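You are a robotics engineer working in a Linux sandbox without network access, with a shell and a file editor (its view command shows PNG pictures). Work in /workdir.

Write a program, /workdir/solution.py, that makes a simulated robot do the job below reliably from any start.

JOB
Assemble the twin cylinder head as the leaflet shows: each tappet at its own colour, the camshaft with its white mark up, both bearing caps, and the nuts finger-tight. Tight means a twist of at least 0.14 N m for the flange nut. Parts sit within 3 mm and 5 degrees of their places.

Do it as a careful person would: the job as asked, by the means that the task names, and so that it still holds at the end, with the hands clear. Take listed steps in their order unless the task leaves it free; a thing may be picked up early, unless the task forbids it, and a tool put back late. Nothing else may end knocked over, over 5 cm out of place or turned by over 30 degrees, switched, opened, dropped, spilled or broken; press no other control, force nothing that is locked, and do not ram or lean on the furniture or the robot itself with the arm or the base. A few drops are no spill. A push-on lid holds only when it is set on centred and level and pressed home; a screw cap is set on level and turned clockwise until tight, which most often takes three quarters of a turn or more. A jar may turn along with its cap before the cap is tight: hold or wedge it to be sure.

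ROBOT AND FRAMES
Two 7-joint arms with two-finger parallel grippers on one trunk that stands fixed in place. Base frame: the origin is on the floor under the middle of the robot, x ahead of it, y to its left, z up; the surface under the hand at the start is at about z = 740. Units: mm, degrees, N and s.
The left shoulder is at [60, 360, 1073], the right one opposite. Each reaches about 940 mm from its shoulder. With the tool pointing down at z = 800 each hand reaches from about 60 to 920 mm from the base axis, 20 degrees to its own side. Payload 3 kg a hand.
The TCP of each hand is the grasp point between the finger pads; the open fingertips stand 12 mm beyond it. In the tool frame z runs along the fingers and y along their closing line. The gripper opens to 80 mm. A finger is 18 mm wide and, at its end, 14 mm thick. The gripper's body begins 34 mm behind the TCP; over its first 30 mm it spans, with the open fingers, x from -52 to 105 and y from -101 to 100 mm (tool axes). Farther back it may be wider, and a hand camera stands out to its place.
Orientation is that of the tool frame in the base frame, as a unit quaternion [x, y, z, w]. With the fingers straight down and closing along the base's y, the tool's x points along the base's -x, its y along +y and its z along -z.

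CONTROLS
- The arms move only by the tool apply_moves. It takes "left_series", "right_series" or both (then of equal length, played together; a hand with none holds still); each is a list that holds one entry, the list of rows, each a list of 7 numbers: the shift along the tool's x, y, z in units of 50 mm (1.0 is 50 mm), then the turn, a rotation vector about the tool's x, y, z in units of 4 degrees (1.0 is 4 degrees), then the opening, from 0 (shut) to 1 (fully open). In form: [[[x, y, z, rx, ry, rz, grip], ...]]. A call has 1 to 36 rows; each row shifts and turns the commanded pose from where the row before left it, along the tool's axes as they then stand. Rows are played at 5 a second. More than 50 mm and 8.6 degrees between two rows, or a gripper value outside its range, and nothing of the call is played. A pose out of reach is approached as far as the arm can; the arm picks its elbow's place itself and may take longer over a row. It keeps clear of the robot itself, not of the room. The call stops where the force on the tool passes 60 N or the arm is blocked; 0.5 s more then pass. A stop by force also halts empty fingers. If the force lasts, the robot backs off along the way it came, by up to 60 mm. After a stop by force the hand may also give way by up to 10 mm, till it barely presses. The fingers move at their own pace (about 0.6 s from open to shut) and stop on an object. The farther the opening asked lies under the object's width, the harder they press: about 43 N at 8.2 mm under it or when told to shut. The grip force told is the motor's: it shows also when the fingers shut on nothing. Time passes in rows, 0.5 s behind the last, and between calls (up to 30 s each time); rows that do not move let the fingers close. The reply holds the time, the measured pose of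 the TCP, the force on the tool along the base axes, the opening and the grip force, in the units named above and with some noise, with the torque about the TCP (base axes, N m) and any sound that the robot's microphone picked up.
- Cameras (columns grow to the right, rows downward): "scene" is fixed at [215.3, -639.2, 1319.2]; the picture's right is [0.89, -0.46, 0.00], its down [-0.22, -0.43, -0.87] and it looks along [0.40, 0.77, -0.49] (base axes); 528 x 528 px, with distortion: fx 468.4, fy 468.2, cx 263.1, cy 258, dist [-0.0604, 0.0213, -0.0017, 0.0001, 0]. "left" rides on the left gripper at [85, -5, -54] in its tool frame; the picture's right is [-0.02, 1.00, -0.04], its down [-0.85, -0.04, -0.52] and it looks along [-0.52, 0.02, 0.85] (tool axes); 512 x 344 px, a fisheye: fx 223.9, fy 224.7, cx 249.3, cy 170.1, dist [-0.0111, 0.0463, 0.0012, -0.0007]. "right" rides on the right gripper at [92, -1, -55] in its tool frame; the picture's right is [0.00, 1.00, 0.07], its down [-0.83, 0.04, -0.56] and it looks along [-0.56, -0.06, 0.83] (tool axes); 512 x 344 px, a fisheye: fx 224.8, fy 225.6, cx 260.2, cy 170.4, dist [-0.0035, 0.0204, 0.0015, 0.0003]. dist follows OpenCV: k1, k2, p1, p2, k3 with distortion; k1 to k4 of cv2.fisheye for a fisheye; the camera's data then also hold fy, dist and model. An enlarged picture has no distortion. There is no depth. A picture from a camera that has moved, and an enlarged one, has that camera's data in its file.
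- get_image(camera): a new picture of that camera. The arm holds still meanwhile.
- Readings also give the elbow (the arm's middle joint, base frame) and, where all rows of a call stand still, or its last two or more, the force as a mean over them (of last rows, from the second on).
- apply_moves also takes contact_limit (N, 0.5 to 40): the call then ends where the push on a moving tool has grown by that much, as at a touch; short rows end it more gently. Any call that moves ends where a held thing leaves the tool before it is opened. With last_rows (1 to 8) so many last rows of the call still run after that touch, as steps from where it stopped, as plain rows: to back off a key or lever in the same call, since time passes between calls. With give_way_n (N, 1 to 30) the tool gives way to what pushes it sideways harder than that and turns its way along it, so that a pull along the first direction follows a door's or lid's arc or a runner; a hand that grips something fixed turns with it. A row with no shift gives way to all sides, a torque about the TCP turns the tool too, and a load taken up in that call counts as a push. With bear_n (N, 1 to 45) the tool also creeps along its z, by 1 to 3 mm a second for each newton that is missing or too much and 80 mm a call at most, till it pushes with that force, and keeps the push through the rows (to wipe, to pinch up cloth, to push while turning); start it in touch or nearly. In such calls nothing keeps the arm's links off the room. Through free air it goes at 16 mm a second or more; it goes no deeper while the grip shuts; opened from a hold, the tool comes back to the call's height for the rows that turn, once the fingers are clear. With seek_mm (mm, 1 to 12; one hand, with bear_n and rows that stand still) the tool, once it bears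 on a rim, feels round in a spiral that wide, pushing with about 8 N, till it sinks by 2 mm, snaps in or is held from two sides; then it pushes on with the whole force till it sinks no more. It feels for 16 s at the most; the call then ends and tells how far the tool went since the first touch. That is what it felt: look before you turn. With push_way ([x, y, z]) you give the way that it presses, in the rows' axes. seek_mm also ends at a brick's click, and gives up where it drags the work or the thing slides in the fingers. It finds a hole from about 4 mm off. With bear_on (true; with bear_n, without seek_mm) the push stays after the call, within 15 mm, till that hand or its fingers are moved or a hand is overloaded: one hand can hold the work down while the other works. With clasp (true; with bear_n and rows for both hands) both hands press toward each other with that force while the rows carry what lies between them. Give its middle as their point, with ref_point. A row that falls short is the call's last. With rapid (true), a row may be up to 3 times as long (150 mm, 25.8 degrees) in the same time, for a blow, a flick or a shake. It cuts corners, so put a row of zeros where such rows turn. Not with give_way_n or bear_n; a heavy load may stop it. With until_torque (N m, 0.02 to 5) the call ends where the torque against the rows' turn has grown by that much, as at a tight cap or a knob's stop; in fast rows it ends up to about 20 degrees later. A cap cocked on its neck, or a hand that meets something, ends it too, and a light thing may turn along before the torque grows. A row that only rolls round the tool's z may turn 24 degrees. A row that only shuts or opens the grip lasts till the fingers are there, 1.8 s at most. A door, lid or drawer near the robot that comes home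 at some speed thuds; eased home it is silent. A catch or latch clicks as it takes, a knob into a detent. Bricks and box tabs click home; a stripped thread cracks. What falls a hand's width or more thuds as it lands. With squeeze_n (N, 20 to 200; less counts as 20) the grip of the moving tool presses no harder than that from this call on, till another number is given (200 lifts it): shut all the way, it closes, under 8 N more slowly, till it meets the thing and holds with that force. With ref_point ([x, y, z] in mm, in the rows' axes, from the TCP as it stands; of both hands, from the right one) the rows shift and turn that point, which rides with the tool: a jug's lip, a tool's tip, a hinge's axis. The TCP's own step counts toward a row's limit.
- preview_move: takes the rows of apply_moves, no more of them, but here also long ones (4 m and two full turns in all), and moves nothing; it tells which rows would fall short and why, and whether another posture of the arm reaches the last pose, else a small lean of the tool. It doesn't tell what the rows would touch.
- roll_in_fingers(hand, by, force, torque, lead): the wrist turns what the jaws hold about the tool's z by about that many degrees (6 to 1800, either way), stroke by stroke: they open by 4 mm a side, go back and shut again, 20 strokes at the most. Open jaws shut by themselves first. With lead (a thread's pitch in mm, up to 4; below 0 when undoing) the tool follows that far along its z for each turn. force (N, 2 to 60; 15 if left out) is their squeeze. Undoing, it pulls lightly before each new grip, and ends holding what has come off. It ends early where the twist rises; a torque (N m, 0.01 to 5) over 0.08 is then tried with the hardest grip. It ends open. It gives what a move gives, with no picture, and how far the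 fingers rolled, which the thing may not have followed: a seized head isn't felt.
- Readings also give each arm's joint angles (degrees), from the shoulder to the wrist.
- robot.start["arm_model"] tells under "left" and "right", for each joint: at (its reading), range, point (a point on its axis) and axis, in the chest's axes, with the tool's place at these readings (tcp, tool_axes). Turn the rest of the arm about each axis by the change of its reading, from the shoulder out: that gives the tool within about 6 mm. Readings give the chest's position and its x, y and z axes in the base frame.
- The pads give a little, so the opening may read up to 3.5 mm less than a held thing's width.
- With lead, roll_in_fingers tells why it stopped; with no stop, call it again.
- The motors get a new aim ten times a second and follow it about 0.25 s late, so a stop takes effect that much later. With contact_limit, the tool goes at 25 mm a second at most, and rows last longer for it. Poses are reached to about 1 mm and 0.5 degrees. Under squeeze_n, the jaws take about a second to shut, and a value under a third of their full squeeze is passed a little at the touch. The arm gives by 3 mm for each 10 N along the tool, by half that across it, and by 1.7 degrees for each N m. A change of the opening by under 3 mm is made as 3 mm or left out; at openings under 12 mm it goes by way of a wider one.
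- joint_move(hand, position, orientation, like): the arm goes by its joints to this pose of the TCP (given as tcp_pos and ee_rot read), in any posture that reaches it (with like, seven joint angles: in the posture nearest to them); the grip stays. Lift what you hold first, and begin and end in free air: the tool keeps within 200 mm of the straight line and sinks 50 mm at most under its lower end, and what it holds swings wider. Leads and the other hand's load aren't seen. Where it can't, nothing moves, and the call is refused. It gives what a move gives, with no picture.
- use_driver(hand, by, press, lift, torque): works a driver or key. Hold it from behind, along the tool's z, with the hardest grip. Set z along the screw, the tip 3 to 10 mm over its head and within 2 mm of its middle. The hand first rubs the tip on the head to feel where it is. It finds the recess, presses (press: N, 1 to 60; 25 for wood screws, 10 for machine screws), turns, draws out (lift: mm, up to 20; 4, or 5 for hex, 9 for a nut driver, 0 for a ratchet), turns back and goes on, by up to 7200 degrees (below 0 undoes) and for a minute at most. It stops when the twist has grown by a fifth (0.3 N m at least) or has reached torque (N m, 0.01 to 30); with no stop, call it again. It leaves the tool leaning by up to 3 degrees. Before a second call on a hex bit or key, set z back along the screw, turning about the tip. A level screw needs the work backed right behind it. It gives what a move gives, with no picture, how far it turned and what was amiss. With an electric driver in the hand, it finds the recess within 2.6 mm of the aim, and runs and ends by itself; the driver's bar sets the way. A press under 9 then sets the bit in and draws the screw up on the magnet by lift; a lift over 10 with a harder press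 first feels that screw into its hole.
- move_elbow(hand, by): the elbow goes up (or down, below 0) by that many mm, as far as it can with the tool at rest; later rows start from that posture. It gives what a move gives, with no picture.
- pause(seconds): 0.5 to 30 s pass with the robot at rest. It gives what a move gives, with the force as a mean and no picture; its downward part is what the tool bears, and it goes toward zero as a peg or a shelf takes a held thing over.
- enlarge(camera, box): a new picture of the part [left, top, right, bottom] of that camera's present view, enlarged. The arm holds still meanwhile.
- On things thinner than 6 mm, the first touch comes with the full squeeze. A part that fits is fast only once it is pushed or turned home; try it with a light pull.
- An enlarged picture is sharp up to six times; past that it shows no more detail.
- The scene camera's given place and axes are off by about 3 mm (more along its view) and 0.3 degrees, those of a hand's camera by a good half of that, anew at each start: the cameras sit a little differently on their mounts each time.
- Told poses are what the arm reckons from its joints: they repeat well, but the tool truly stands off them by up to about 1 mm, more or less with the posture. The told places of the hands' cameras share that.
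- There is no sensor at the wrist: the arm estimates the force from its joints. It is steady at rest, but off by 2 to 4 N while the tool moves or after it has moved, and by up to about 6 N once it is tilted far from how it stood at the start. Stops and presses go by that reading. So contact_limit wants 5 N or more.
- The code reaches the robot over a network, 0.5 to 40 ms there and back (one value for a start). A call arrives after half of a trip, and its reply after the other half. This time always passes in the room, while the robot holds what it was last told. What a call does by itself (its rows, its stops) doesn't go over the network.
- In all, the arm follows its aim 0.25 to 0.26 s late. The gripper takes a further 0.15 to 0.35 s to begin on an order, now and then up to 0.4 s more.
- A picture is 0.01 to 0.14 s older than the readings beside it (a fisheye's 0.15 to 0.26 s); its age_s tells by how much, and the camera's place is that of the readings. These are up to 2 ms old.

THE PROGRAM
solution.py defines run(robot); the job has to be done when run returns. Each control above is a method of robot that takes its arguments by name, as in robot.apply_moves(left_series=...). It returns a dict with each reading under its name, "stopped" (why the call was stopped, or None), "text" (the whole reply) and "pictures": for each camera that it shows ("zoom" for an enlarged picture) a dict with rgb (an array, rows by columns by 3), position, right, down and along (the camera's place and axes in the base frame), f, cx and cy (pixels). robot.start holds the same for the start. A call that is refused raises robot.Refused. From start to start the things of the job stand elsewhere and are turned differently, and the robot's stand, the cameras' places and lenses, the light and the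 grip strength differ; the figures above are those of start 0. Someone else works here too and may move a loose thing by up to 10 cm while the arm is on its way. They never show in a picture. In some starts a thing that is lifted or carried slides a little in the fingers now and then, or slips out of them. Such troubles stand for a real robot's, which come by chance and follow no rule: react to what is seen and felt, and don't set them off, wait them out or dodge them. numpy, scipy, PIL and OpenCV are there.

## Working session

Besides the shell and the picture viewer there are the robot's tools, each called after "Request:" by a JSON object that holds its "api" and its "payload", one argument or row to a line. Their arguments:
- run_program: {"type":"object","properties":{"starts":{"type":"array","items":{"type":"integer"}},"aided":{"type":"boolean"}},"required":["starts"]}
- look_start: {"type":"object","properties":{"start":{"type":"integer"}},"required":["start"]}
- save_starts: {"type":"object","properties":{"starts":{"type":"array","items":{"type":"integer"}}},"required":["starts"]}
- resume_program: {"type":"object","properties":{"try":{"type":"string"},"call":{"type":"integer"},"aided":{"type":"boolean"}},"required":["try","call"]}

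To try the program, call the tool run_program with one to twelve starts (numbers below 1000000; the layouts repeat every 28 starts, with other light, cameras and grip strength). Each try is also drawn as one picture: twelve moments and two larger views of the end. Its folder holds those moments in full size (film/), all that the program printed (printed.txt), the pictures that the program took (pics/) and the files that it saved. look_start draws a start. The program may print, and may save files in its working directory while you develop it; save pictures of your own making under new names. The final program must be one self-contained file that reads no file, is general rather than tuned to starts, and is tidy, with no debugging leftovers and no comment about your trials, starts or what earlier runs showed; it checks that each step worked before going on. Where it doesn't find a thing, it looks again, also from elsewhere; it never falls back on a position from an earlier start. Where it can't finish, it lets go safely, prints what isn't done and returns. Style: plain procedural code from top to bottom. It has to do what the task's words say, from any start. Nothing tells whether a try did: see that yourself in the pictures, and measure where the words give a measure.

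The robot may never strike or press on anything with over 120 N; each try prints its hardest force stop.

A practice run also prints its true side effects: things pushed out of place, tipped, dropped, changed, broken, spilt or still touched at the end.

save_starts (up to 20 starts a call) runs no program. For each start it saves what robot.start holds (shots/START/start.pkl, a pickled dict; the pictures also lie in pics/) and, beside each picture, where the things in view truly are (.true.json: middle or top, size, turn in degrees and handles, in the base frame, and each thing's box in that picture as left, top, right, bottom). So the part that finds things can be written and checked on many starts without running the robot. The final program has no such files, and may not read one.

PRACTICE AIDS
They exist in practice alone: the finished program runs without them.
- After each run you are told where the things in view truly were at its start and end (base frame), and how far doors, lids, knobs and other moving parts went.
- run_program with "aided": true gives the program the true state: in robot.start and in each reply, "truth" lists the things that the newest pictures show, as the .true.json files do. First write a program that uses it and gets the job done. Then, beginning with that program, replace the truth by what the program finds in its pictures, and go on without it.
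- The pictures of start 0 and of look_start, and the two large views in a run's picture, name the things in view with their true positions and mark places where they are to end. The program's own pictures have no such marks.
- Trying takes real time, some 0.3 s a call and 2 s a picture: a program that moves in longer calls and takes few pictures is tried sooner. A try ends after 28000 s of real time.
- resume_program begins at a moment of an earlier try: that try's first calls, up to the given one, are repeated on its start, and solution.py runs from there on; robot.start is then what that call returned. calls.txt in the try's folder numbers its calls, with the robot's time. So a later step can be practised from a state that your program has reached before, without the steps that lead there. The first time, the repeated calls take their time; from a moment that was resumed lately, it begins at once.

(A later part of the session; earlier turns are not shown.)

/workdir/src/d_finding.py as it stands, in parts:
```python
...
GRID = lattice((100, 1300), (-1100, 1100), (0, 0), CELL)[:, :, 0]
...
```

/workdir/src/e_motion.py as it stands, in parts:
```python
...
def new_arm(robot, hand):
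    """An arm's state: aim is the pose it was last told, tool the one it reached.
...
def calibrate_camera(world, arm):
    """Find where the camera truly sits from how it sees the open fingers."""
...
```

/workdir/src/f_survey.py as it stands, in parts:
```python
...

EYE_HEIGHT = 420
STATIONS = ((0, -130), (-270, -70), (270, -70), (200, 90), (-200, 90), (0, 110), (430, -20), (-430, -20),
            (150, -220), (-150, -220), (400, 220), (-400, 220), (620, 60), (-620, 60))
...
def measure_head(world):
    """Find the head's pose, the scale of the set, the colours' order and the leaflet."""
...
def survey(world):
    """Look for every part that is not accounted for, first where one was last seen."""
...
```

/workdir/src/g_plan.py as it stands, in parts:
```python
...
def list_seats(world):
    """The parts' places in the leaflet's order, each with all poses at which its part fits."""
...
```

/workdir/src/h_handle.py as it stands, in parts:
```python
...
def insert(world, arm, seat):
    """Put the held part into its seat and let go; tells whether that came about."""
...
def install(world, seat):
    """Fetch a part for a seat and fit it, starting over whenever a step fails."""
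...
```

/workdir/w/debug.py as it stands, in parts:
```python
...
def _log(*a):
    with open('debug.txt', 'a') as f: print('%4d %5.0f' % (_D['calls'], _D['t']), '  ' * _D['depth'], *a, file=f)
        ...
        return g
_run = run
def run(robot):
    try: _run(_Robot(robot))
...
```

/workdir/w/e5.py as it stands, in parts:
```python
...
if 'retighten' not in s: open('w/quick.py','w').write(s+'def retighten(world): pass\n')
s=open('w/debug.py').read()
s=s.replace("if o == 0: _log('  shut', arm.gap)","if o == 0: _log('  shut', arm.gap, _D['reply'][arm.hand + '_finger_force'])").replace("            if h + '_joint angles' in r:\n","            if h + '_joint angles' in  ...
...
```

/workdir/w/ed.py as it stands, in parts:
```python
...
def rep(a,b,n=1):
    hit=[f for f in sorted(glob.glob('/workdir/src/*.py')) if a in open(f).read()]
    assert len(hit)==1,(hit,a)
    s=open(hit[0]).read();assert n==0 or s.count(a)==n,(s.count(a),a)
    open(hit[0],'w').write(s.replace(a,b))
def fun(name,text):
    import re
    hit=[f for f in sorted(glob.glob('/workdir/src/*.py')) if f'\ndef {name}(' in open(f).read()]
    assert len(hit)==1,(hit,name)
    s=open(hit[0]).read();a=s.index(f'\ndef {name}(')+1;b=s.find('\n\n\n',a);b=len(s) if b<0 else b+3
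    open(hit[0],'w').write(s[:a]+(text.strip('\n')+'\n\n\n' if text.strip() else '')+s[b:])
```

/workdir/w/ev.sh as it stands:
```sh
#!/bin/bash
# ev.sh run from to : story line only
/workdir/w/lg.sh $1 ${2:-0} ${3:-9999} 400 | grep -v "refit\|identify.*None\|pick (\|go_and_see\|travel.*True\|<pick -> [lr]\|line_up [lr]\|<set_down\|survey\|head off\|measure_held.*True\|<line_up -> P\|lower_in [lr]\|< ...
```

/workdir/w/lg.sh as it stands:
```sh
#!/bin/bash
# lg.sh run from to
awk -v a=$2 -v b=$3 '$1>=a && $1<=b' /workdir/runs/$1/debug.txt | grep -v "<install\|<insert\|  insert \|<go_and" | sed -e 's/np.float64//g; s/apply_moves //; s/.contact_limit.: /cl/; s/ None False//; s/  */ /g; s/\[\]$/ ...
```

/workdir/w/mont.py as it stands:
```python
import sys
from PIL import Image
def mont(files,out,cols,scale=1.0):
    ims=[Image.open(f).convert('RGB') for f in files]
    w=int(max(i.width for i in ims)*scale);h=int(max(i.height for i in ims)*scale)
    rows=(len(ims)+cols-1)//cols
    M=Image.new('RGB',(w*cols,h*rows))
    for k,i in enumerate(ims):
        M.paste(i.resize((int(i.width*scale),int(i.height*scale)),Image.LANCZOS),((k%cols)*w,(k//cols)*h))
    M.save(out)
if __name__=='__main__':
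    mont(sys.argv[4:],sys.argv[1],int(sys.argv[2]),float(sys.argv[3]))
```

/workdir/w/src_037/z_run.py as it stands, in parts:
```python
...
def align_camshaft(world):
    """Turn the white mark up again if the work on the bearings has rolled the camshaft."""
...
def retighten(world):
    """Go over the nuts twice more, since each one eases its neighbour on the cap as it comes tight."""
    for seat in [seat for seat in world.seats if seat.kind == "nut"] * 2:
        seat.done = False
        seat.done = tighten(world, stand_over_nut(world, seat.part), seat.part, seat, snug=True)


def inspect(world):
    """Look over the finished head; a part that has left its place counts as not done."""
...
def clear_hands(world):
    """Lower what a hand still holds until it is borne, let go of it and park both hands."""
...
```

```bash
cd /workdir && ls runs/037_start175 | head -30; ls runs/037_start175/pics | head -20; ls runs/002_start1 runs/003_start1 | head -60
```

```text
bare.png
calls.txt
debug.txt
film
film.png
joints.txt
o0004.jpg
o0006.jpg
o0010.jpg
o0014.jpg
o0015.jpg
o0018.jpg
o0019.jpg
o0022.jpg
o0023.jpg
o0026.jpg
o0027.jpg
o0033.jpg
o0034.jpg
o0035.jpg
o0036.jpg
o0037.jpg
o0038.jpg
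o0039.jpg
o0043.jpg
o0044.jpg
o0045.jpg
o0046.jpg
o0047.jpg
o0048.jpg
000_left.json
000_left.png
000_right.json
000_right.png
000_scene.json
000_scene.png
001_left.json
001_left.png
002_right.json
002_right.png
004_zoom.json
004_zoom.png
006_zoom.json
006_zoom.png
011_zoom.json
011_zoom.png
017_zoom.json
017_zoom.png
018_zoom.json
018_zoom.png
runs/002_start1:
pics

runs/003_start1:
calls.txt
film
film.png
pics
printed.txt
solution.py
```

```bash
cd /workdir && rm -f w/m.png; python3 w/mont.py w/m.png 2 1 runs/037_start175/o0015.jpg runs/037_start173/o0015.jpg runs/037_start148/o0015.jpg runs/036_start170/o0015.jpg; python3 -c "
from PIL import Image; print(Image.open('/workdir/w/m.png').size)"
```

```text
Traceback (most recent call last):
  File "/workdir/w/mont.py", line 12, in <module>
    mont(sys.argv[4:],sys.argv[1],int(sys.argv[2]),float(sys.argv[3]))
    ~~~~^^^^^^^^^^^^^^^^^^^^^^^^^^^^^^^^^^^^^^^^^^^^^^^^^^^^^^^^^^^^^^
  File "/workdir/w/mont.py", line 4, in mont
    ims=[Image.open(f).convert('RGB') for f in files]
         ~~~~~~~~~~^^^
FileNotFoundError: [Errno 2] No such file or directory: 'runs/037_start148/o0015.jpg'
Traceback (most recent call last):
  File "<string>", line 2, in <module>
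    from PIL import Image; print(Image.open('/workdir/w/m.png').size)
                                 ~~~~~~~~~~^^^^^^^^^^^^^^^^^^^^
FileNotFoundError: [Errno 2] No such file or directory: '/workdir/w/m.png'
```

View /workdir/w/m.png

```text
The path /workdir/w/m.png does not exist. Please provide a valid path.
```

```bash
cd /workdir && F=""; for r in 037_start175 037_start173 037_start148 036_start170; do F="$F $(ls runs/$r/o*.jpg | sed -n 7p)"; done; echo $F; python3 w/mont.py w/m.png 2 1.2 $F
```

```text
runs/037_start175/o0019.jpg runs/037_start173/o0019.jpg runs/037_start148/o0018.jpg runs/036_start170/o0019.jpg
```

View /workdir/w/m.png

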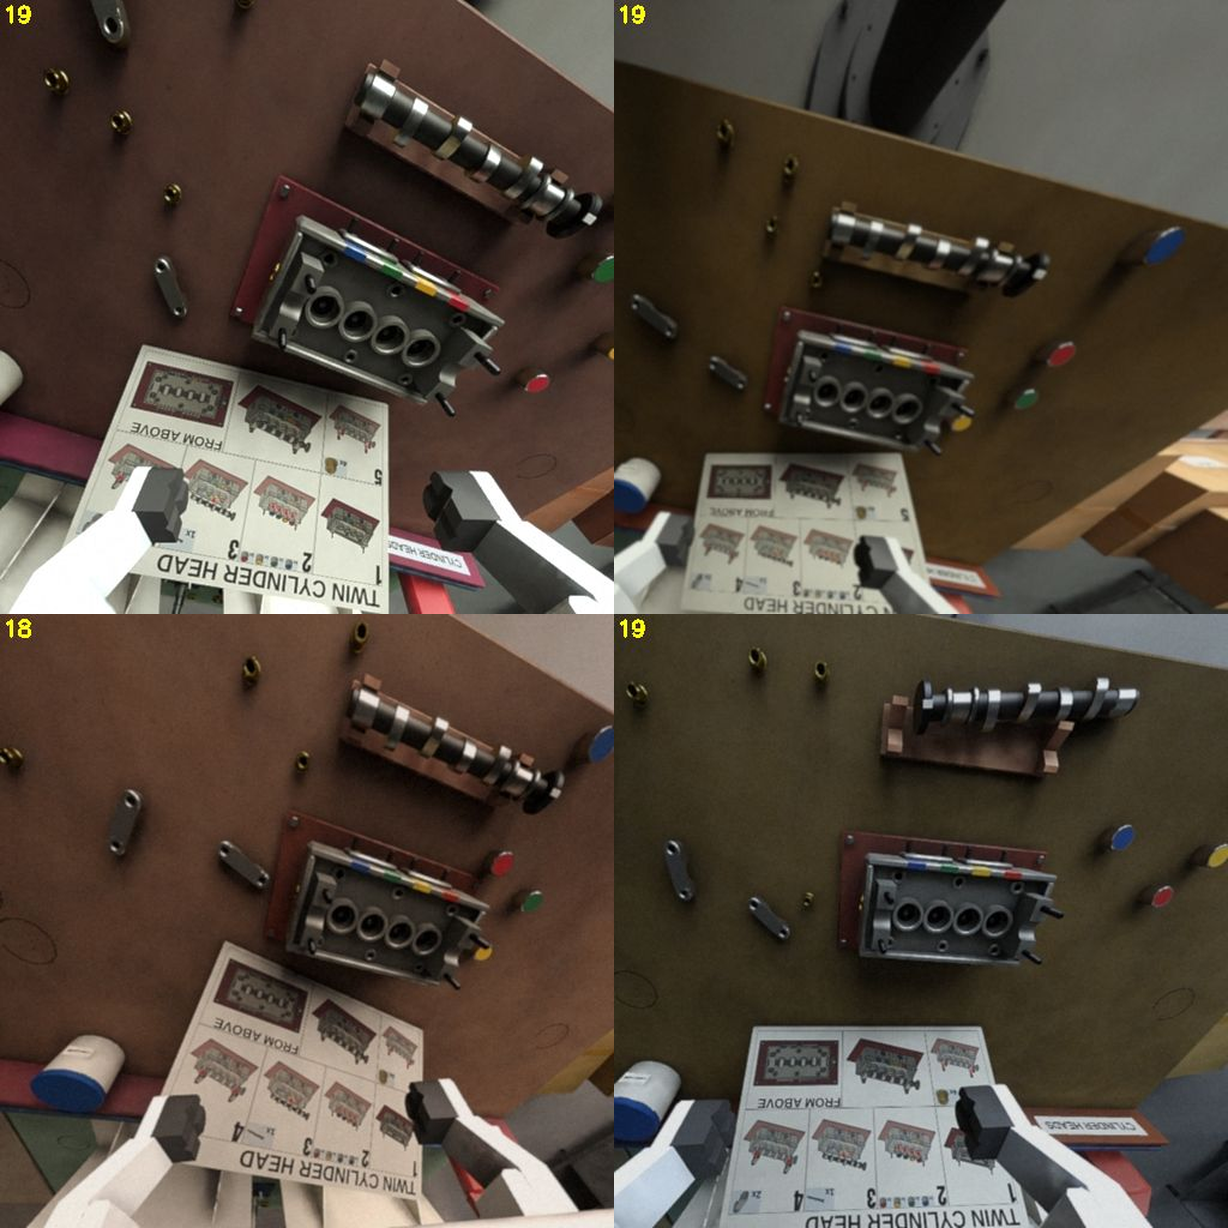

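```bash
cd /workdir && python3 - <<'E'
import sys; sys.path.insert(0,'w')
from ed import *
fun('run','''
def new_world(robot):
    """What is known of the work place.

    bare maps the free table, fixtures are models to keep clear of, failures are poses at which
    a hand has failed and doubts are poses at which a part did not turn out to be.
    """
    return SimpleNamespace(arms=[new_arm(robot, hand) for hand in ("left", "right")], table=ROUGH_TABLE_Z,
                           bare=np.zeros(GRID.shape[:2], bool), fixtures=[], parts=[], seats=[],
                           failures=[], doubts=[], rest=None, last_seen=None)


def assemble(world):
    for arm in world.arms:
        calibrate_camera(world, arm)
    measure_head(world)
    world.seats = list_seats(world)
    survey(world)
    for kind, seats in itertools.groupby(world.seats, lambda seat: seat.kind):
        for seat in seats:
            install(world, seat)
        if kind in ("cap", "nut"):
            align_camshaft(world)
    retighten(world)
    inspect(world)


def run(robot):
    world = new_world(robot)
    try:
        assemble(world)
    except (RuntimeError, ValueError, cv2.error, robot.Refused) as trouble:
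        print("Stopped:", trouble)
    undone = [f"{seat.colour or ''} {seat.kind}".strip() for seat in world.seats if not seat.done]
    if undone or not world.seats:
        print("Not fitted:", ", ".join(undone) or "all parts")
    else:
        print("The cylinder head is assembled.")
    clear_hands(world)
''')
rep('EYE_HEIGHT = 420\n','ROUGH_TABLE_Z = 740.0  # serves until the head is measured\nEYE_HEIGHT = 420\n')
s=open('src/z_run.py').read().rstrip('\n')+'\n'; open('src/z_run.py','w').write(s)
d=open('w/debug.py').read()
d=d.replace("_run = run\n","""_assemble = assemble
def assemble(world):
    try: _assemble(world)
    except Exception: _log(_tb.format_exc()); raise
_run = run
""")
open('w/debug.py','w').write(d)
E
cat w/quick.py; w/build.sh debug
```

```text
def tighten(world, arm, nut, seat):
    e = seat_error(world, arm, nut, seat)
    if e is None: forget(world, nut)
    return e is not None
_is_home = is_home
def is_home(e): return _is_home(e) or (e is not None and _tb.extract_stack()[-2].name == 'inspect' and 5 < e[0] < 10)
def retighten(world): pass
```

Request:
{"api": "run_program", "payload": {
  "starts": [177,178,179,180,181,196,197,198,199,200,201,202],
  "aided": true
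}}

```text
start 177: the program ran to its end; ended at 1402 s after 584 calls; force stops 0; side effects: none; picture: runs/038_start177/film.png
truly, at the start (base frame, mm): red tappet middle [656.0, 565.0, 746.0], turned 36.0 degrees; yellow tappet middle [557.0, 436.0, 746.0], turned 13.0 degrees; green tappet middle [423.0, 512.0, 746.0], turned -14.0 degrees; blue tappet middle [410.0, 453.0, 746.0], turned 158.0 degrees; camshaft middle [503.0, 235.0, 765.0], turned -77.0 degrees; bearing cap middle [609.0, 81.0, 742.0], turned 15.0 degrees; bearing cap middle [712.0, -12.0, 742.0], turned 84.0 degrees; flange nut middle [482.0, 60.0, 740.0], turned -150.0 degrees; flange nut middle [512.0, -3.0, 740.0], turned -131.0 degrees; flange nut middle [580.0, -19.0, 740.0], turned -35.0 degrees; flange nut middle [525.0, -144.0, 740.0], turned -124.0 degrees
truly, at the end (base frame, mm): red tappet middle [669.0, 318.0, 822.0], turned -101.0 degrees; yellow tappet middle [678.0, 280.0, 822.0], turned 9.0 degrees; green tappet middle [686.0, 242.0, 822.0], turned -18.0 degrees; camshaft middle [679.0, 274.0, 848.0], turned -77.0 degrees; bearing cap middle [662.0, 352.0, 857.0], turned 103.0 degrees; bearing cap middle [702.0, 171.0, 857.0], turned 101.0 degrees; flange nut middle [635.0, 346.0, 873.0], turned 77.0 degrees; flange nut middle [688.0, 357.0, 873.0], turned 93.0 degrees; flange nut middle [729.0, 177.0, 873.0], turned -162.0 degrees; flange nut middle [675.0, 165.0, 873.0], turned 107.0 degrees
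The cylinder head is assembled.
TRUE tap4 2.2/0 cam1 2.4/0 cap2 2.5/0 nut4 2.7/0
real 1452 cpu 107 travel@298 line_up@298 look_again@352 pick@352

start 178: the program ran to its end; ended at 1431 s after 622 calls; force stops 0; side effects: none; picture: runs/038_start178/film.png
truly, at the start (base frame, mm): red tappet middle [554.0, 349.0, 744.0], turned 35.0 degrees; yellow tappet middle [450.0, 335.0, 744.0], turned 22.0 degrees; green tappet middle [649.0, 387.0, 744.0], turned -120.0 degrees; blue tappet middle [485.0, 430.0, 744.0], turned -36.0 degrees; camshaft middle [550.0, 158.0, 764.0], turned -76.0 degrees; bearing cap middle [668.0, -9.0, 741.0], turned -172.0 degrees; bearing cap middle [815.0, -201.0, 741.0], turned 5.0 degrees; flange nut middle [721.0, -155.0, 739.0], turned -148.0 degrees; flange nut middle [547.0, -78.0, 739.0], turned 61.0 degrees; flange nut middle [522.0, 12.0, 739.0], turned -77.0 degrees; flange nut middle [677.0, -117.0, 739.0], turned -107.0 degrees
truly, at the end (base frame, mm): red tappet middle [714.0, 244.0, 820.0], turned 109.0 degrees; yellow tappet middle [723.0, 207.0, 820.0], turned 21.0 degrees; green tappet middle [733.0, 169.0, 820.0], turned -123.0 degrees; blue tappet middle [742.0, 131.0, 820.0], turned -36.0 degrees; camshaft middle [724.0, 201.0, 846.0], turned -76.0 degrees; bearing cap middle [705.0, 277.0, 855.0], turned -76.0 degrees; bearing cap middle [750.0, 99.0, 855.0], turned 104.0 degrees; flange nut middle [724.0, 92.0, 871.0], turned -56.0 degrees; flange nut middle [680.0, 271.0, 871.0], turned 138.0 degrees; flange nut middle [732.0, 284.0, 871.0], turned 5.0 degrees; flange nut middle [776.0, 105.0, 871.0], turned -25.0 degrees
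The cylinder head is assembled.
TRUE tap4 1.2/0 cam1 0.8/0 cap2 1.3/0 nut4 1.0/0
real 1466 cpu 116 line_up@203

start 179: the program ran to its end; ended at 1381 s after 591 calls; force stops 0; side effects: none; picture: runs/038_start179/film.png
truly, at the start (base frame, mm): red tappet middle [524.0, 570.0, 747.0], turned -78.0 degrees; yellow tappet middle [467.0, 392.0, 747.0], turned 48.0 degrees; green tappet middle [391.0, 526.0, 747.0], turned -149.0 degrees; blue tappet middle [299.0, 614.0, 747.0], turned 173.0 degrees; camshaft middle [424.0, 245.0, 766.0], turned -77.0 degrees; bearing cap middle [684.0, 93.0, 743.0], turned 41.0 degrees; bearing cap middle [747.0, 3.0, 743.0], turned -27.0 degrees; flange nut middle [491.0, 31.0, 742.0], turned -33.0 degrees; flange nut middle [442.0, -23.0, 742.0], turned 64.0 degrees; flange nut middle [494.0, 162.0, 742.0], turned -95.0 degrees; flange nut middle [613.0, -13.0, 742.0], turned 63.0 degrees
truly, at the end (base frame, mm): red tappet middle [590.0, 326.0, 819.0], turned 158.0 degrees; yellow tappet middle [598.0, 289.0, 819.0], turned 47.0 degrees; green tappet middle [606.0, 254.0, 819.0], turned -151.0 degrees; blue tappet middle [614.0, 217.0, 819.0], turned 157.0 degrees; camshaft middle [599.0, 284.0, 845.0], turned -77.0 degrees; bearing cap middle [621.0, 186.0, 853.0], turned 102.0 degrees; bearing cap middle [582.0, 357.0, 853.0], turned -78.0 degrees; flange nut middle [647.0, 191.0, 868.0], turned -115.0 degrees; flange nut middle [557.0, 352.0, 868.0], turned -29.0 degrees; flange nut middle [608.0, 363.0, 868.0], turned -174.0 degrees; flange nut middle [596.0, 180.0, 868.0], turned -27.0 degrees
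The cylinder head is assembled.
TRUE tap4 3.6/0 cam1 3.7/1 cap2 3.1/0 nut4 3.7/0
real 1430 cpu 95 travel@312 line_up@312 travel@420 travel@495

start 180: the program ran to its end; ended at 1424 s after 564 calls; force stops 0; side effects: none; picture: runs/038_start180/film.png
truly, at the start (base frame, mm): red tappet middle [474.0, 358.0, 759.0], turned 154.0 degrees; yellow tappet middle [400.0, 287.0, 759.0], turned 122.0 degrees; green tappet middle [443.0, 271.0, 759.0], turned -99.0 degrees; blue tappet middle [614.0, 357.0, 759.0], turned 177.0 degrees; camshaft middle [440.0, 58.0, 779.0], turned -90.0 degrees; bearing cap middle [693.0, -176.0, 755.0], turned -121.0 degrees; bearing cap middle [696.0, -244.0, 755.0], turned 70.0 degrees; flange nut middle [422.0, -154.0, 753.0], turned -61.0 degrees; flange nut middle [499.0, -136.0, 753.0], turned 98.0 degrees; flange nut middle [588.0, -245.0, 753.0], turned -53.0 degrees; flange nut middle [460.0, -213.0, 753.0], turned -67.0 degrees
truly, at the end (base frame, mm): red tappet middle [620.0, 102.0, 836.0], turned 63.0 degrees; yellow tappet middle [620.0, 63.0, 836.0], turned 121.0 degrees; green tappet middle [620.0, 24.0, 836.0], turned -100.0 degrees; blue tappet middle [620.0, -16.0, 836.0], turned 147.0 degrees; camshaft middle [620.0, 57.0, 862.0], turned -90.0 degrees; bearing cap middle [619.0, -49.0, 871.0], turned -91.0 degrees; bearing cap middle [620.0, 136.0, 871.0], turned 89.0 degrees; flange nut middle [647.0, -50.0, 887.0], turned 92.0 degrees; flange nut middle [648.0, 136.0, 887.0], turned -101.0 degrees; flange nut middle [592.0, -49.0, 887.0], turned 103.0 degrees; flange nut middle [593.0, 136.0, 887.0], turned 91.0 degrees
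The cylinder head is assembled.
TRUE tap4 2.1/0 cam1 1.8/0 cap2 2.5/0 nut4 2.5/0
real 1431 cpu 90

start 181: the program ran to its end; ended at 1394 s after 548 calls; force stops 0; side effects: none; picture: runs/038_start181/film.png
truly, at the start (base frame, mm): red tappet middle [667.0, 328.0, 759.0], turned -40.0 degrees; yellow tappet middle [573.0, 332.0, 759.0], turned -65.0 degrees; green tappet middle [539.0, 519.0, 759.0], turned -96.0 degrees; blue tappet middle [484.0, 288.0, 759.0], turned 35.0 degrees; camshaft middle [513.0, 92.0, 778.0], turned -89.0 degrees; bearing cap middle [877.0, -140.0, 755.0], turned 91.0 degrees; bearing cap middle [767.0, -288.0, 755.0], turned 178.0 degrees; flange nut middle [473.0, -80.0, 754.0], turned 179.0 degrees; flange nut middle [461.0, -117.0, 754.0], turned -114.0 degrees; flange nut middle [593.0, -115.0, 754.0], turned 10.0 degrees; flange nut middle [634.0, -363.0, 754.0], turned -118.0 degrees
truly, at the end (base frame, mm): red tappet middle [693.0, 137.0, 832.0], turned -129.0 degrees; yellow tappet middle [693.0, 100.0, 832.0], turned -65.0 degrees; green tappet middle [694.0, 63.0, 832.0], turned -96.0 degrees; blue tappet middle [694.0, 26.0, 832.0], turned 35.0 degrees; camshaft middle [693.0, 95.0, 857.0], turned -89.0 degrees; bearing cap middle [695.0, -7.0, 865.0], turned 90.0 degrees; bearing cap middle [692.0, 169.0, 865.0], turned -89.0 degrees; flange nut middle [667.0, 169.0, 880.0], turned 17.0 degrees; flange nut middle [719.0, 170.0, 880.0], turned 79.0 degrees; flange nut middle [721.0, -7.0, 880.0], turned -146.0 degrees; flange nut middle [669.0, -7.0, 880.0], turned 78.0 degrees
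The cylinder head is assembled.
TRUE tap4 0.5/0 cam1 0.8/0 cap2 1.2/0 nut4 1.0/0
real 1381 cpu 94

start 196: the program ran to its end; ended at 1335 s after 580 calls; force stops 0; side effects: none; picture: runs/038_start196/film.png
truly, at the start (base frame, mm): red tappet middle [542.0, 429.0, 754.0], turned 46.0 degrees; yellow tappet middle [489.0, 509.0, 754.0], turned -53.0 degrees; green tappet middle [624.0, 403.0, 754.0], turned 122.0 degrees; blue tappet middle [566.0, 330.0, 754.0], turned -146.0 degrees; camshaft middle [493.0, 134.0, 775.0], turned -95.0 degrees; bearing cap middle [656.0, -123.0, 750.0], turned -148.0 degrees; bearing cap middle [662.0, -261.0, 750.0], turned 98.0 degrees; flange nut middle [445.0, -126.0, 748.0], turned -157.0 degrees; flange nut middle [449.0, -187.0, 748.0], turned 12.0 degrees; flange nut middle [512.0, -41.0, 748.0], turned 15.0 degrees; flange nut middle [547.0, -198.0, 748.0], turned 101.0 degrees
truly, at the end (base frame, mm): red tappet middle [676.0, 167.0, 835.0], turned -52.0 degrees; yellow tappet middle [673.0, 125.0, 835.0], turned -59.0 degrees; green tappet middle [669.0, 83.0, 835.0], turned 120.0 degrees; blue tappet middle [665.0, 42.0, 835.0], turned -153.0 degrees; camshaft middle [672.0, 119.0, 864.0], turned -95.0 degrees; bearing cap middle [680.0, 203.0, 874.0], turned -95.0 degrees; bearing cap middle [662.0, 5.0, 874.0], turned 84.0 degrees; flange nut middle [709.0, 201.0, 890.0], turned 80.0 degrees; flange nut middle [650.0, 206.0, 890.0], turned -111.0 degrees; flange nut middle [691.0, 3.0, 890.0], turned -104.0 degrees; flange nut middle [633.0, 8.0, 890.0], turned -2.0 degrees
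The cylinder head is assembled.
TRUE tap4 2.1/0 cam1 0.8/0 cap2 1.0/0 nut4 1.5/0
real 1350 cpu 86 travel@253 pick@253 travel@346 travel@501 travel@525 travel@558

start 197: the program ran to its end; ended at 1403 s after 581 calls; force stops 0; side effects: none; picture: runs/038_start197/film.png
truly, at the start (base frame, mm): red tappet middle [436.0, 366.0, 745.0], turned 84.0 degrees; yellow tappet middle [673.0, 397.0, 745.0], turned -89.0 degrees; green tappet middle [400.0, 323.0, 745.0], turned -118.0 degrees; blue tappet middle [545.0, 350.0, 745.0], turned 39.0 degrees; camshaft middle [512.0, 112.0, 765.0], turned -79.0 degrees; bearing cap middle [792.0, -85.0, 741.0], turned 174.0 degrees; bearing cap middle [783.0, -209.0, 741.0], turned 175.0 degrees; flange nut middle [612.0, -113.0, 739.0], turned 25.0 degrees; flange nut middle [640.0, -161.0, 739.0], turned -3.0 degrees; flange nut middle [625.0, -81.0, 739.0], turned 162.0 degrees; flange nut middle [687.0, -242.0, 739.0], turned -168.0 degrees
truly, at the end (base frame, mm): red tappet middle [680.0, 191.0, 823.0], turned 3.0 degrees; yellow tappet middle [688.0, 152.0, 823.0], turned -49.0 degrees; green tappet middle [695.0, 113.0, 823.0], turned -137.0 degrees; blue tappet middle [703.0, 74.0, 823.0], turned 4.0 degrees; camshaft middle [689.0, 146.0, 850.0], turned -79.0 degrees; bearing cap middle [710.0, 40.0, 859.0], turned 100.0 degrees; bearing cap middle [674.0, 226.0, 859.0], turned 101.0 degrees; flange nut middle [646.0, 220.0, 875.0], turned 119.0 degrees; flange nut middle [737.0, 45.0, 875.0], turned -46.0 degrees; flange nut middle [701.0, 231.0, 875.0], turned -107.0 degrees; flange nut middle [682.0, 34.0, 875.0], turned -75.0 degrees
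The cylinder head is assembled.
TRUE tap4 1.4/0 cam1 0.5/1 cap2 1.3/0 nut4 1.1/0
real 1445 cpu 94 pick@356

start 198: the program ran to its end; ended at 1473 s after 588 calls; force stops 0; side effects: none; picture: runs/038_start198/film.png
truly, at the start (base frame, mm): red tappet middle [608.0, 292.0, 751.0], turned 65.0 degrees; yellow tappet middle [556.0, 342.0, 751.0], turned -142.0 degrees; green tappet middle [447.0, 369.0, 751.0], turned -105.0 degrees; blue tappet middle [532.0, 195.0, 751.0], turned 31.0 degrees; camshaft middle [407.0, 31.0, 758.0], turned 92.0 degrees; bearing cap middle [625.0, -283.0, 747.0], turned -50.0 degrees; bearing cap middle [559.0, -389.0, 747.0], turned -94.0 degrees; flange nut middle [378.0, -185.0, 746.0], turned 95.0 degrees; flange nut middle [392.0, -376.0, 746.0], turned -54.0 degrees; flange nut middle [601.0, -225.0, 746.0], turned -11.0 degrees; flange nut middle [369.0, -248.0, 746.0], turned 164.0 degrees
truly, at the end (base frame, mm): red tappet middle [618.0, 19.0, 825.0], turned -31.0 degrees; yellow tappet middle [614.0, -19.0, 825.0], turned -148.0 degrees; green tappet middle [610.0, -56.0, 825.0], turned -111.0 degrees; blue tappet middle [606.0, -94.0, 825.0], turned 41.0 degrees; camshaft middle [613.0, -24.0, 851.0], turned -96.0 degrees; bearing cap middle [602.0, -128.0, 860.0], turned -97.0 degrees; bearing cap middle [622.0, 52.0, 860.0], turned -97.0 degrees; flange nut middle [648.0, 49.0, 875.0], turned -121.0 degrees; flange nut middle [576.0, -124.0, 875.0], turned 87.0 degrees; flange nut middle [628.0, -130.0, 875.0], turned 134.0 degrees; flange nut middle [595.0, 55.0, 875.0], turned -61.0 degrees
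The cylinder head is assembled.
TRUE tap4 1.3/0 cam1 0.6/0 cap2 1.6/0 nut4 1.0/0
real 1498 cpu 118 measure_held@160 pick@162 line_up@172

start 199: the program ran to its end; ended at 1495 s after 605 calls; force stops 0; side effects: none; picture: runs/038_start199/film.png
truly, at the start (base frame, mm): red tappet middle [534.0, 418.0, 759.0], turned 35.0 degrees; yellow tappet middle [618.0, 474.0, 759.0], turned 137.0 degrees; green tappet middle [634.0, 417.0, 759.0], turned 78.0 degrees; blue tappet middle [593.0, 548.0, 759.0], turned 109.0 degrees; camshaft middle [550.0, 166.0, 777.0], turned -90.0 degrees; bearing cap middle [697.0, -41.0, 755.0], turned -74.0 degrees; bearing cap middle [571.0, -40.0, 755.0], turned -158.0 degrees; flange nut middle [705.0, -123.0, 753.0], turned -14.0 degrees; flange nut middle [621.0, -178.0, 753.0], turned 26.0 degrees; flange nut middle [619.0, -48.0, 753.0], turned 49.0 degrees; flange nut middle [745.0, -159.0, 753.0], turned 112.0 degrees
truly, at the end (base frame, mm): red tappet middle [730.0, 211.0, 831.0], turned -55.0 degrees; yellow tappet middle [730.0, 174.0, 831.0], turned 135.0 degrees; green tappet middle [730.0, 137.0, 831.0], turned 77.0 degrees; blue tappet middle [730.0, 100.0, 831.0], turned 110.0 degrees; camshaft middle [730.0, 168.0, 856.0], turned -90.0 degrees; bearing cap middle [731.0, 67.0, 865.0], turned -91.0 degrees; bearing cap middle [730.0, 243.0, 865.0], turned -90.0 degrees; flange nut middle [757.0, 67.0, 880.0], turned 47.0 degrees; flange nut middle [703.0, 243.0, 880.0], turned -164.0 degrees; flange nut middle [755.0, 243.0, 880.0], turned -150.0 degrees; flange nut middle [705.0, 67.0, 880.0], turned -89.0 degrees
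The cylinder head is assembled.
TRUE tap4 1.2/0 cam1 1.7/0 cap2 2.3/0 nut4 2.2/0
real 1585 cpu 110 measure_held@198 line_up@198

start 200: the program ran to its end; ended at 1688 s after 666 calls; force stops 0; side effects: none; picture: runs/038_start200/film.png
truly, at the start (base frame, mm): red tappet middle [446.0, 315.0, 748.0], turned -48.0 degrees; yellow tappet middle [399.0, 47.0, 748.0], turned 114.0 degrees; green tappet middle [511.0, 170.0, 748.0], turned -72.0 degrees; blue tappet middle [440.0, 173.0, 748.0], turned 15.0 degrees; camshaft middle [338.0, -19.0, 769.0], turned -95.0 degrees; bearing cap middle [648.0, -156.0, 744.0], turned -168.0 degrees; bearing cap middle [578.0, -307.0, 744.0], turned 167.0 degrees; flange nut middle [412.0, -253.0, 742.0], turned 57.0 degrees; flange nut middle [430.0, -299.0, 742.0], turned 140.0 degrees; flange nut middle [331.0, -304.0, 742.0], turned 34.0 degrees; flange nut middle [482.0, -328.0, 742.0], turned 178.0 degrees; leaflet middle [808.0, -228.0, 869.0], turned -102.0 degrees
truly, at the end (base frame, mm): red tappet middle [522.0, 12.0, 828.0], turned -141.0 degrees; yellow tappet middle [518.0, -28.0, 828.0], turned 128.0 degrees; green tappet middle [515.0, -69.0, 828.0], turned -76.0 degrees; blue tappet middle [511.0, -110.0, 828.0], turned -34.0 degrees; camshaft middle [518.0, -34.0, 856.0], turned -95.0 degrees; bearing cap middle [509.0, -146.0, 865.0], turned -95.0 degrees; bearing cap middle [525.0, 48.0, 865.0], turned 85.0 degrees; flange nut middle [537.0, -148.0, 882.0], turned 101.0 degrees; flange nut middle [496.0, 50.0, 882.0], turned -171.0 degrees; flange nut middle [480.0, -143.0, 882.0], turned 84.0 degrees; flange nut middle [553.0, 46.0, 882.0], turned -140.0 degrees
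The cylinder head is assembled.
TRUE tap4 1.8/0 cam1 1.4/1 cap2 2.4/0 nut4 1.9/0
real 1710 cpu 164 travel@96 line_up@96 line_up@111 line_up@136 line_up@155 line_up@180

start 201: the program ran to its end; ended at 1490 s after 597 calls; force stops 0; side effects: none; picture: runs/038_start201/film.png
truly, at the start (base frame, mm): red tappet middle [500.0, 197.0, 745.0], turned -166.0 degrees; yellow tappet middle [624.0, 120.0, 745.0], turned -79.0 degrees; green tappet middle [570.0, 198.0, 745.0], turned 159.0 degrees; blue tappet middle [379.0, 214.0, 745.0], turned 101.0 degrees; camshaft middle [399.0, -58.0, 767.0], turned -97.0 degrees; bearing cap middle [574.0, -330.0, 741.0], turned 150.0 degrees; bearing cap middle [495.0, -452.0, 741.0], turned -35.0 degrees; flange nut middle [433.0, -193.0, 739.0], turned 155.0 degrees; flange nut middle [309.0, -325.0, 739.0], turned 114.0 degrees; flange nut middle [330.0, -246.0, 739.0], turned -23.0 degrees; flange nut middle [379.0, -264.0, 739.0], turned 177.0 degrees
truly, at the end (base frame, mm): red tappet middle [584.0, -31.0, 828.0], turned -83.0 degrees; yellow tappet middle [578.0, -74.0, 828.0], turned -70.0 degrees; green tappet middle [574.0, -116.0, 828.0], turned 151.0 degrees; blue tappet middle [568.0, -157.0, 828.0], turned -178.0 degrees; camshaft middle [578.0, -79.0, 857.0], turned -97.0 degrees; bearing cap middle [564.0, -194.0, 867.0], turned 83.0 degrees; bearing cap middle [589.0, 6.0, 867.0], turned -97.0 degrees; flange nut middle [618.0, 2.0, 884.0], turned -43.0 degrees; flange nut middle [593.0, -198.0, 884.0], turned -68.0 degrees; flange nut middle [534.0, -191.0, 884.0], turned 142.0 degrees; flange nut middle [559.0, 9.0, 884.0], turned -22.0 degrees
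The cylinder head is assembled.
TRUE tap4 1.6/0 cam1 1.2/0 cap2 1.9/0 nut4 1.3/0
real 1505 cpu 101 travel@189 line_up@189 look_again@316 pick@316 travel@476

start 202: the program ran to its end; ended at 1422 s after 614 calls; force stops 0; side effects: none; picture: runs/038_start202/film.png
truly, at the start (base frame, mm): red tappet middle [780.0, -272.0, 752.0], turned 90.0 degrees; yellow tappet middle [569.0, -9.0, 752.0], turned 68.0 degrees; green tappet middle [791.0, -195.0, 752.0], turned 70.0 degrees; blue tappet middle [644.0, -62.0, 752.0], turned -143.0 degrees; camshaft middle [469.0, -277.0, 772.0], turned -121.0 degrees; bearing cap middle [398.0, -475.0, 748.0], turned -78.0 degrees; bearing cap middle [469.0, -644.0, 748.0], turned -102.0 degrees; flange nut middle [297.0, -478.0, 746.0], turned -70.0 degrees; flange nut middle [291.0, -588.0, 746.0], turned -98.0 degrees; flange nut middle [544.0, -589.0, 746.0], turned 43.0 degrees; flange nut middle [469.0, -605.0, 746.0], turned -55.0 degrees
truly, at the end (base frame, mm): red tappet middle [647.0, -330.0, 830.0], turned 74.0 degrees; yellow tappet middle [626.0, -365.0, 830.0], turned 69.0 degrees; green tappet middle [606.0, -399.0, 830.0], turned 70.0 degrees; blue tappet middle [585.0, -433.0, 830.0], turned -137.0 degrees; camshaft middle [623.0, -370.0, 857.0], turned -121.0 degrees; bearing cap middle [567.0, -464.0, 866.0], turned -121.0 degrees; bearing cap middle [665.0, -301.0, 866.0], turned -122.0 degrees; flange nut middle [591.0, -478.0, 882.0], turned 150.0 degrees; flange nut middle [641.0, -286.0, 882.0], turned 133.0 degrees; flange nut middle [689.0, -315.0, 882.0], turned -92.0 degrees; flange nut middle [543.0, -449.0, 882.0], turned 164.0 degrees
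The cylinder head is assembled.
TRUE tap4 2.1/0 cam1 2.4/0 cap2 2.6/0 nut4 2.1/0
real 1473 cpu 127 look_again@297 pick@297 look_again@353 pick@353
```

```bash
cd /workdir && w/ev.sh 038_start200 78 200 170; echo; for s in 196 179 177 201; do echo == $s; grep -B2 "travel.*False" runs/038_start$s/debug.txt | grep -v "refit\|head off\|seat_err" | cut -c1-230; done
```

```text
 86 135 err tappet -> (-0.93,0.33) 
 86 135 install seat[517 -28 829]
 87 135 plan left P([398 45 764 ] y-30 t180.0) w40 c1 
 89 140 id 10 -> (tappet,P([397 47 749] y-0 t0.2)) 
 90 140 plan left P([397 47 762] y-29 t179.9) w40 c0 
 93 148 shut 29 44.5
 96 150 * {} [397.5, 47.6, 837] F [4.4, 1.7, -1] gap 0 ['row 6 (left hand): the held thing left the tool']
 96 150 travel left P([517 -29 870] y-50 t179.9) -> False 
 96 150 <line_up -> None 
 96 150 set_down left seat
 96 150 forget {tappet P([397 47 823] y0 t0.1) False yellow} -> None 
 100 154 id 30 -> (cap,P([369 -12 747] y175 t89.5)) [1.9s]
 103 154 id 30 -> (tappet,P([378 -15 752] y-41 t90.3)) [1.8s]
 104 154 plan left P([378 -15 757] y-21 t179.5) w46 c41 [6.7s]
 106 171 id 10 -> (tappet,P([378 -15 751] y-41 t90.3)) 
 107 171 plan left P([378 -15 756] y-21 t179.8) w46 c41 [5.7s]
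 110 184 shut 29 44.2
 111 184 <line_up -> None 
 111 184 set_down left seat
 114 195 * {cl8} [430.1, 279.3, 760] F [2.5, 0.9, 2] gap 29 
 116 200 forget {tappet P([430 277 755] y-90 t64.1) False None} -> None 
 128 214 id 30 -> (tappet,P([429 264 752] y90 t89.2)) [1.7s]
 129 214 plan left P([429 271 758] y90 t131.0) w40 c22 
 131 223 id 10 -> (tappet,P([429 264 752] y-90 t89.7)) 
 132 223 plan left P([429 271 758] y90 t131.0) w40 c21 
 135 231 shut 29 43.9
 136 231 <line_up -> None 
 136 231 set_down left seat
 140 247 * {cl8} [429.6, 279.9, 762] F [0.2, 2.6, -2] gap 29 
 142 252 forget {tappet P([425 277 753] y-149 t14.6) False None} -> None 
 147 260 id 30 -> (tappet,P([425 281 750] y0 t180.0)) [1.4s]
 148 260 plan left P([432 281 764] y0 t131.0) w40 c49 [3.0s]
 150 270 id 10 -> (tappet,P([426 281 750] y0 t179.7)) 
 151 270 plan left P([433 280 764] y-6 t131.0) w40 c49 [2.8s]
 154 280 shut 29 44.0
 155 280 <line_up -> None 
 155 280 set_down left seat
 158 290 * {cl8} [430.5, 280.8, 766] F [1.4, 0.6, -1] gap 29 
 160 295 forget {tappet P([430 269 755] y-89 t104.4) False None} -> None 
 172 310 id 30 -> (tappet,P([430 270 752] y-89 t89.9)) [1.7s]
 173 310 plan left P([430 265 760 ] y-89 t146.0) w40 c24 [2.1s]
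 175 320 id 10 -> (tappet,P([431 271 752 ] y-89 t89.5)) 
 176 320 plan left P([431 266 759] y-89 t146.0) w40 c23 [1.5s]
 179 329 shut 29 43.8
 180 329 <line_up -> None 
 180 329 set_down left seat
 183 337 * {cl8} [429.8, 279.4, 763] F [2.4, 0.3, -0] gap 29 
 185 342 forget {tappet P([428 275 755] y-120 t29.6) False None} -> None 
 189 348 id 30 -> (tappet,P([433 282 750] y-0 t0.1)) [1.3s]
 190 348 plan left P([433 282 763] y-0 t180.0) w40 c-0 
 192 354 id 10 -> (tappet,P([432 284 749] y0 t0.1)) 
 193 354 plan left P([433 284 762] y0 t180.0) w40 c-1 
 196 361 shut 29 43.4

== 196
 252   526      plan_grip  ({nut P([513.2 -40.3 749.5] y45.3 t0.0) False None},{nut P([ 448.  -187.3  749.4] y44.8 t0.3) False None},{nut P([ 545.9 -197.6  749.5] y30.9 t0.2) False None}) seat -> left P([ 448.  -187.3  758.3] y-75
 253   532          ! short left [-8.06  5.13 -0.39] 1.0 [36.7, 41.4, 20.0, 100.2, -19.9, 41.7, -9.1] []
 253   532      travel  left P([ 448.3 -187.2  818.3] y-75.2 t179.7) -> False 
--
 345   925    pick  ({nut P([ 545.9 -197.6  749.5] y30.9 t0.2) False None}) seat
 346   932            ! short left [11.81  8.38 -1.9 ] 1.6 [-22.6, -42.6, -6.9, 149.3, -4.6, 72.9, -28.0] []
 346   932        travel  left P([ 330.   519.8 1123. ] y-0.0 t180.0) -> False 
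--
 499  1260  <tighten -> True 
 501  1262      ! short left [0.08 1.13 0.12] 1.6 [-20.4, 25.5, 37.3, 112.7, -20.6, 48.6, -58.5] []
 501  1262  travel  left P([649.9 205.9 925.4] y-85.1 t180.0) -> False 
--
 525  1285        ! short left [-1.35 -0.38  0.28] 1.5 [4.4, 45.1, 34.2, 81.0, -26.8, 61.7, -28.3] []
 525  1285    travel  left P([691.6   3.5 925.6] y-70.1 t180.0) -> False 
--
 556  1317    go_and_see  [ 611.64  109.86 1122.16] [671.42 104.66 858.86]
 558  1321          ! short left [ 2.05 -1.89 -0.28] 1.6 [1.2, 27.7, 26.4, 82.8, -12.4, 72.5, 27.2] []
 558  1321      travel  left P([ 697.1  105.9 1072.1] y-0.0 t180.0) -> False 
== 179
 310   750      line_up  left seat
 312   752            * apply_moves {} [489.9, 32.7, 801.2] F [0.7, 0.7, -0.5] gap 0.0 ['stopped in row 4 (left hand): the held thing left the tool; the commanded pose is now the measured one']
 312   752        travel  left P([643.4 190.3 902.6] y-122.4 t179.4) -> False 
--
 418  1202      go_and_see  [ 600.38  271.47 1103.61] [600.38 271.47 843.61]
 420  1208            ! short left [ 0.99 -1.88 -0.23] 1.5 [0.2, 28.6, 10.2, 83.8, -1.5, 91.5, 9.0] []
 420  1208        travel  left P([ 658.2  266.  1019.8] y-0.0 t156.0) -> False 
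--
 493  1286  <tighten -> True 
 495  1289      ! short left [ 4.26 -0.54 -0.73] 1.7 [-10.5, 14.9, 10.1, 126.7, -3.5, 39.1, -27.3] []
 495  1289  travel  left P([606.4 363.2 902.7] y-27.8 t180.0) -> False 
== 177
 296   758      line_up  left seat
 298   764            * apply_moves {} [655.4, 10.9, 849.3] F [-0.3, -0.7, 0.9] gap 0.0 ['stopped in row 20 (left hand): the held thing left the tool; the commanded pose is now the measured one']
 298   764        travel  left P([729.8 175.7 907.1] y-92.3 t179.5) -> False 
== 201
 187   313      line_up  right seat
 189   315            * apply_moves {} [573.8, -319.4, 841.4] F [-1.2, 0.5, -1.6] gap 0.0 ['stopped in row 9 (right hand): the held thing left the tool; the commanded pose is now the measured one']
 189   315        travel  right P([ 562.2 -194.4  923.4] y-7.6 t179.5) -> False 
--
 476  1374        ! short right [-2.37  0.12 -0.5 ] 1.5 [-1.5, 14.0, 18.6, 126.0, -7.0, 40.6, -69.1] []
 476  1374    travel  right P([ 592.9 -198.4  918.1] y92.5 t180.0) -> False 
```

```bash
cd /workdir && sed -n 20,24p runs/038_start196/calls.txt | cut -c1-260; cat > w/t36.py <<'E'
import re,glob,sys,ast,numpy as np
from scipy.spatial.transform import Rotation as R
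E=[]
for d in sorted(glob.glob('runs/03[3678]_*') if len(sys.argv)<2 else glob.glob(sys.argv[1])):
    J={j[0]:j for j in map(ast.literal_eval,open(d+'/joints.txt'))}
    k=0
    for l in open(d+'/debug.txt'):
        m=re.match(r'\s*(\d+).*<line_up -> P\(.* y(\S+) t(\S+)\)',l)
        if m and int(m[1]) in J:
            M=R.from_quat(J[int(m[1])][6]).as_matrix()
            y=np.degrees(np.arctan2(-M[0,1],M[1,1])); t=np.degrees(np.arccos(np.clip(M[2,2],-1,1)))
            E.append(((y-float(m[2])+180)%360-180,t-float(m[3]),k)); k+=1
E=np.array(E); print(len(E))
for a,b in ((0,4),(4,5),(5,7),(7,20)):
    e=E[(E[:,2]>=a)&(E[:,2]<b)]; print(a,np.percentile(abs(e[:,0]),[50,90,100]).round(2),np.percentile(abs(e[:,1]),[50,90,100]).round(2))
E
python3 w/t36.py; grep -h "! short" runs/03[3678]_*/debug.txt | sed 's/.*! short//' | cut -c1-50 | head -50
```

```text
20 25.7 s apply_moves
21 26.6 s apply_moves
22 26.6 s enlarge
23 26.7 s enlarge
24 28.0 s preview_move
352
0 [0.14 0.27 0.39] [0.11 0.27 0.57]
4 [0.16 0.33 0.47] [0.16 0.29 0.39]
5 [0.14 0.29 0.37] [0.12 0.35 0.67]
7 [0.16 0.39 0.53] [0.15 0.37 0.72]
 right [  0.1   0.3 -11.3] 0.7 [-2.1, 23.4, 1.6, 1
 right [-0.21  0.1  -0.06] 1.5 [29.5, 16.9, -12.6,
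 right [-8.3  5.4 -1.9] 1.3 [-0.9, -52.0, -23.3, 1
 left [ 0.16 -0.23 -0.  ] 1.7 [-8.6, 21.7, 27.0, 1
 left [ 0.99 -1.88 -0.23] 1.5 [0.2, 28.6, 10.2, 83
 left [ 0.28  0.04 -0.03] 1.5 [-3.3, 26.9, 20.0, 1
 left [ 4.26 -0.54 -0.73] 1.7 [-10.5, 14.9, 10.1, 
 left [ 0.13  0.18 -0.08] 1.6 [-3.8, 16.9, 3.5, 12
 left [0. 0. 0.] 1.6 [-4.0, 16.9, 3.7, 128.2, -2.1
 left [-0.4   0.46 -0.05] 1.6 [-6.4, 10.3, 7.1, 13
 left [ 0.1   0.   -0.09] 1.5 [3.5, 32.5, 11.7, 99
 left [-8.06  5.13 -0.39] 1.0 [36.7, 41.4, 20.0, 1
 left [ 0.03  0.04 -0.12] 1.7 [-4.0, 24.4, 19.5, 1
 left [-0.98 -1.26 -0.34] 1.6 [-6.7, 22.1, 22.5, 1
 left [ 0.  -0.1 -0. ] 1.5 [18.1, 43.3, 15.1, 81.5
 left [11.81  8.38 -1.9 ] 1.6 [-22.6, -42.6, -6.9,
 left [ 0.05 -0.   -0.09] 1.6 [-4.1, 33.8, 20.4, 9
 left [-0.1 -0.3 -0.9] 1.9 [-5.2, 34.1, 21.7, 99.1
 left [-0.28  0.59  0.01] 1.7 [-9.9, 25.3, 25.6, 1
 left [-0.46 -1.06  0.  ] 1.7 [-10.9, 25.6, 26.8, 
 left [ 0.05  0.09 -0.01] 1.5 [5.5, 47.1, 32.3, 81
 left [0.08 1.13 0.12] 1.6 [-20.4, 25.5, 37.3, 112
 left [ 0.1  -0.11  0.01] 1.6 [-13.1, 26.3, 29.2, 
 left [-1.35 -0.38  0.28] 1.5 [4.4, 45.1, 34.2, 81
 left [ 0.12 -0.15  0.04] 1.6 [5.6, 36.7, 30.1, 97
 left [ 2.05 -1.89 -0.28] 1.6 [1.2, 27.7, 26.4, 82
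 left [  0.7   0.3 -13.2] 1.0 [-1.5, 35.2, 17.6, 1
 right [-0.29  0.25 -0.  ] 1.5 [31.1, 59.1, -0.3, 
 right [-0.49 -0.78  0.08] 1.7 [14.3, 44.2, -3.7, 
 left [ -0.3   0.7 -12.3] 1.0 [-96.2, -41.2, 136.6
 right [0.07 0.16 0.02] 1.5 [20.5, 32.9, 14.1, 100
 right [-0.01 -0.01  0.01] 1.5 [16.8, 26.9, 20.8, 
 right [0.  0.1 0. ] 1.6 [18.5, 26.7, 19.0, 111.5,
 right [-2.37  0.12 -0.5 ] 1.5 [-1.5, 14.0, 18.6, 
 right [-0.02 -0.05  0.  ] 1.7 [-5.2, 17.8, 22.0, 
 right [ 0.3   0.7  -0.24] 1.6 [-4.2, 17.8, 21.0, 
```

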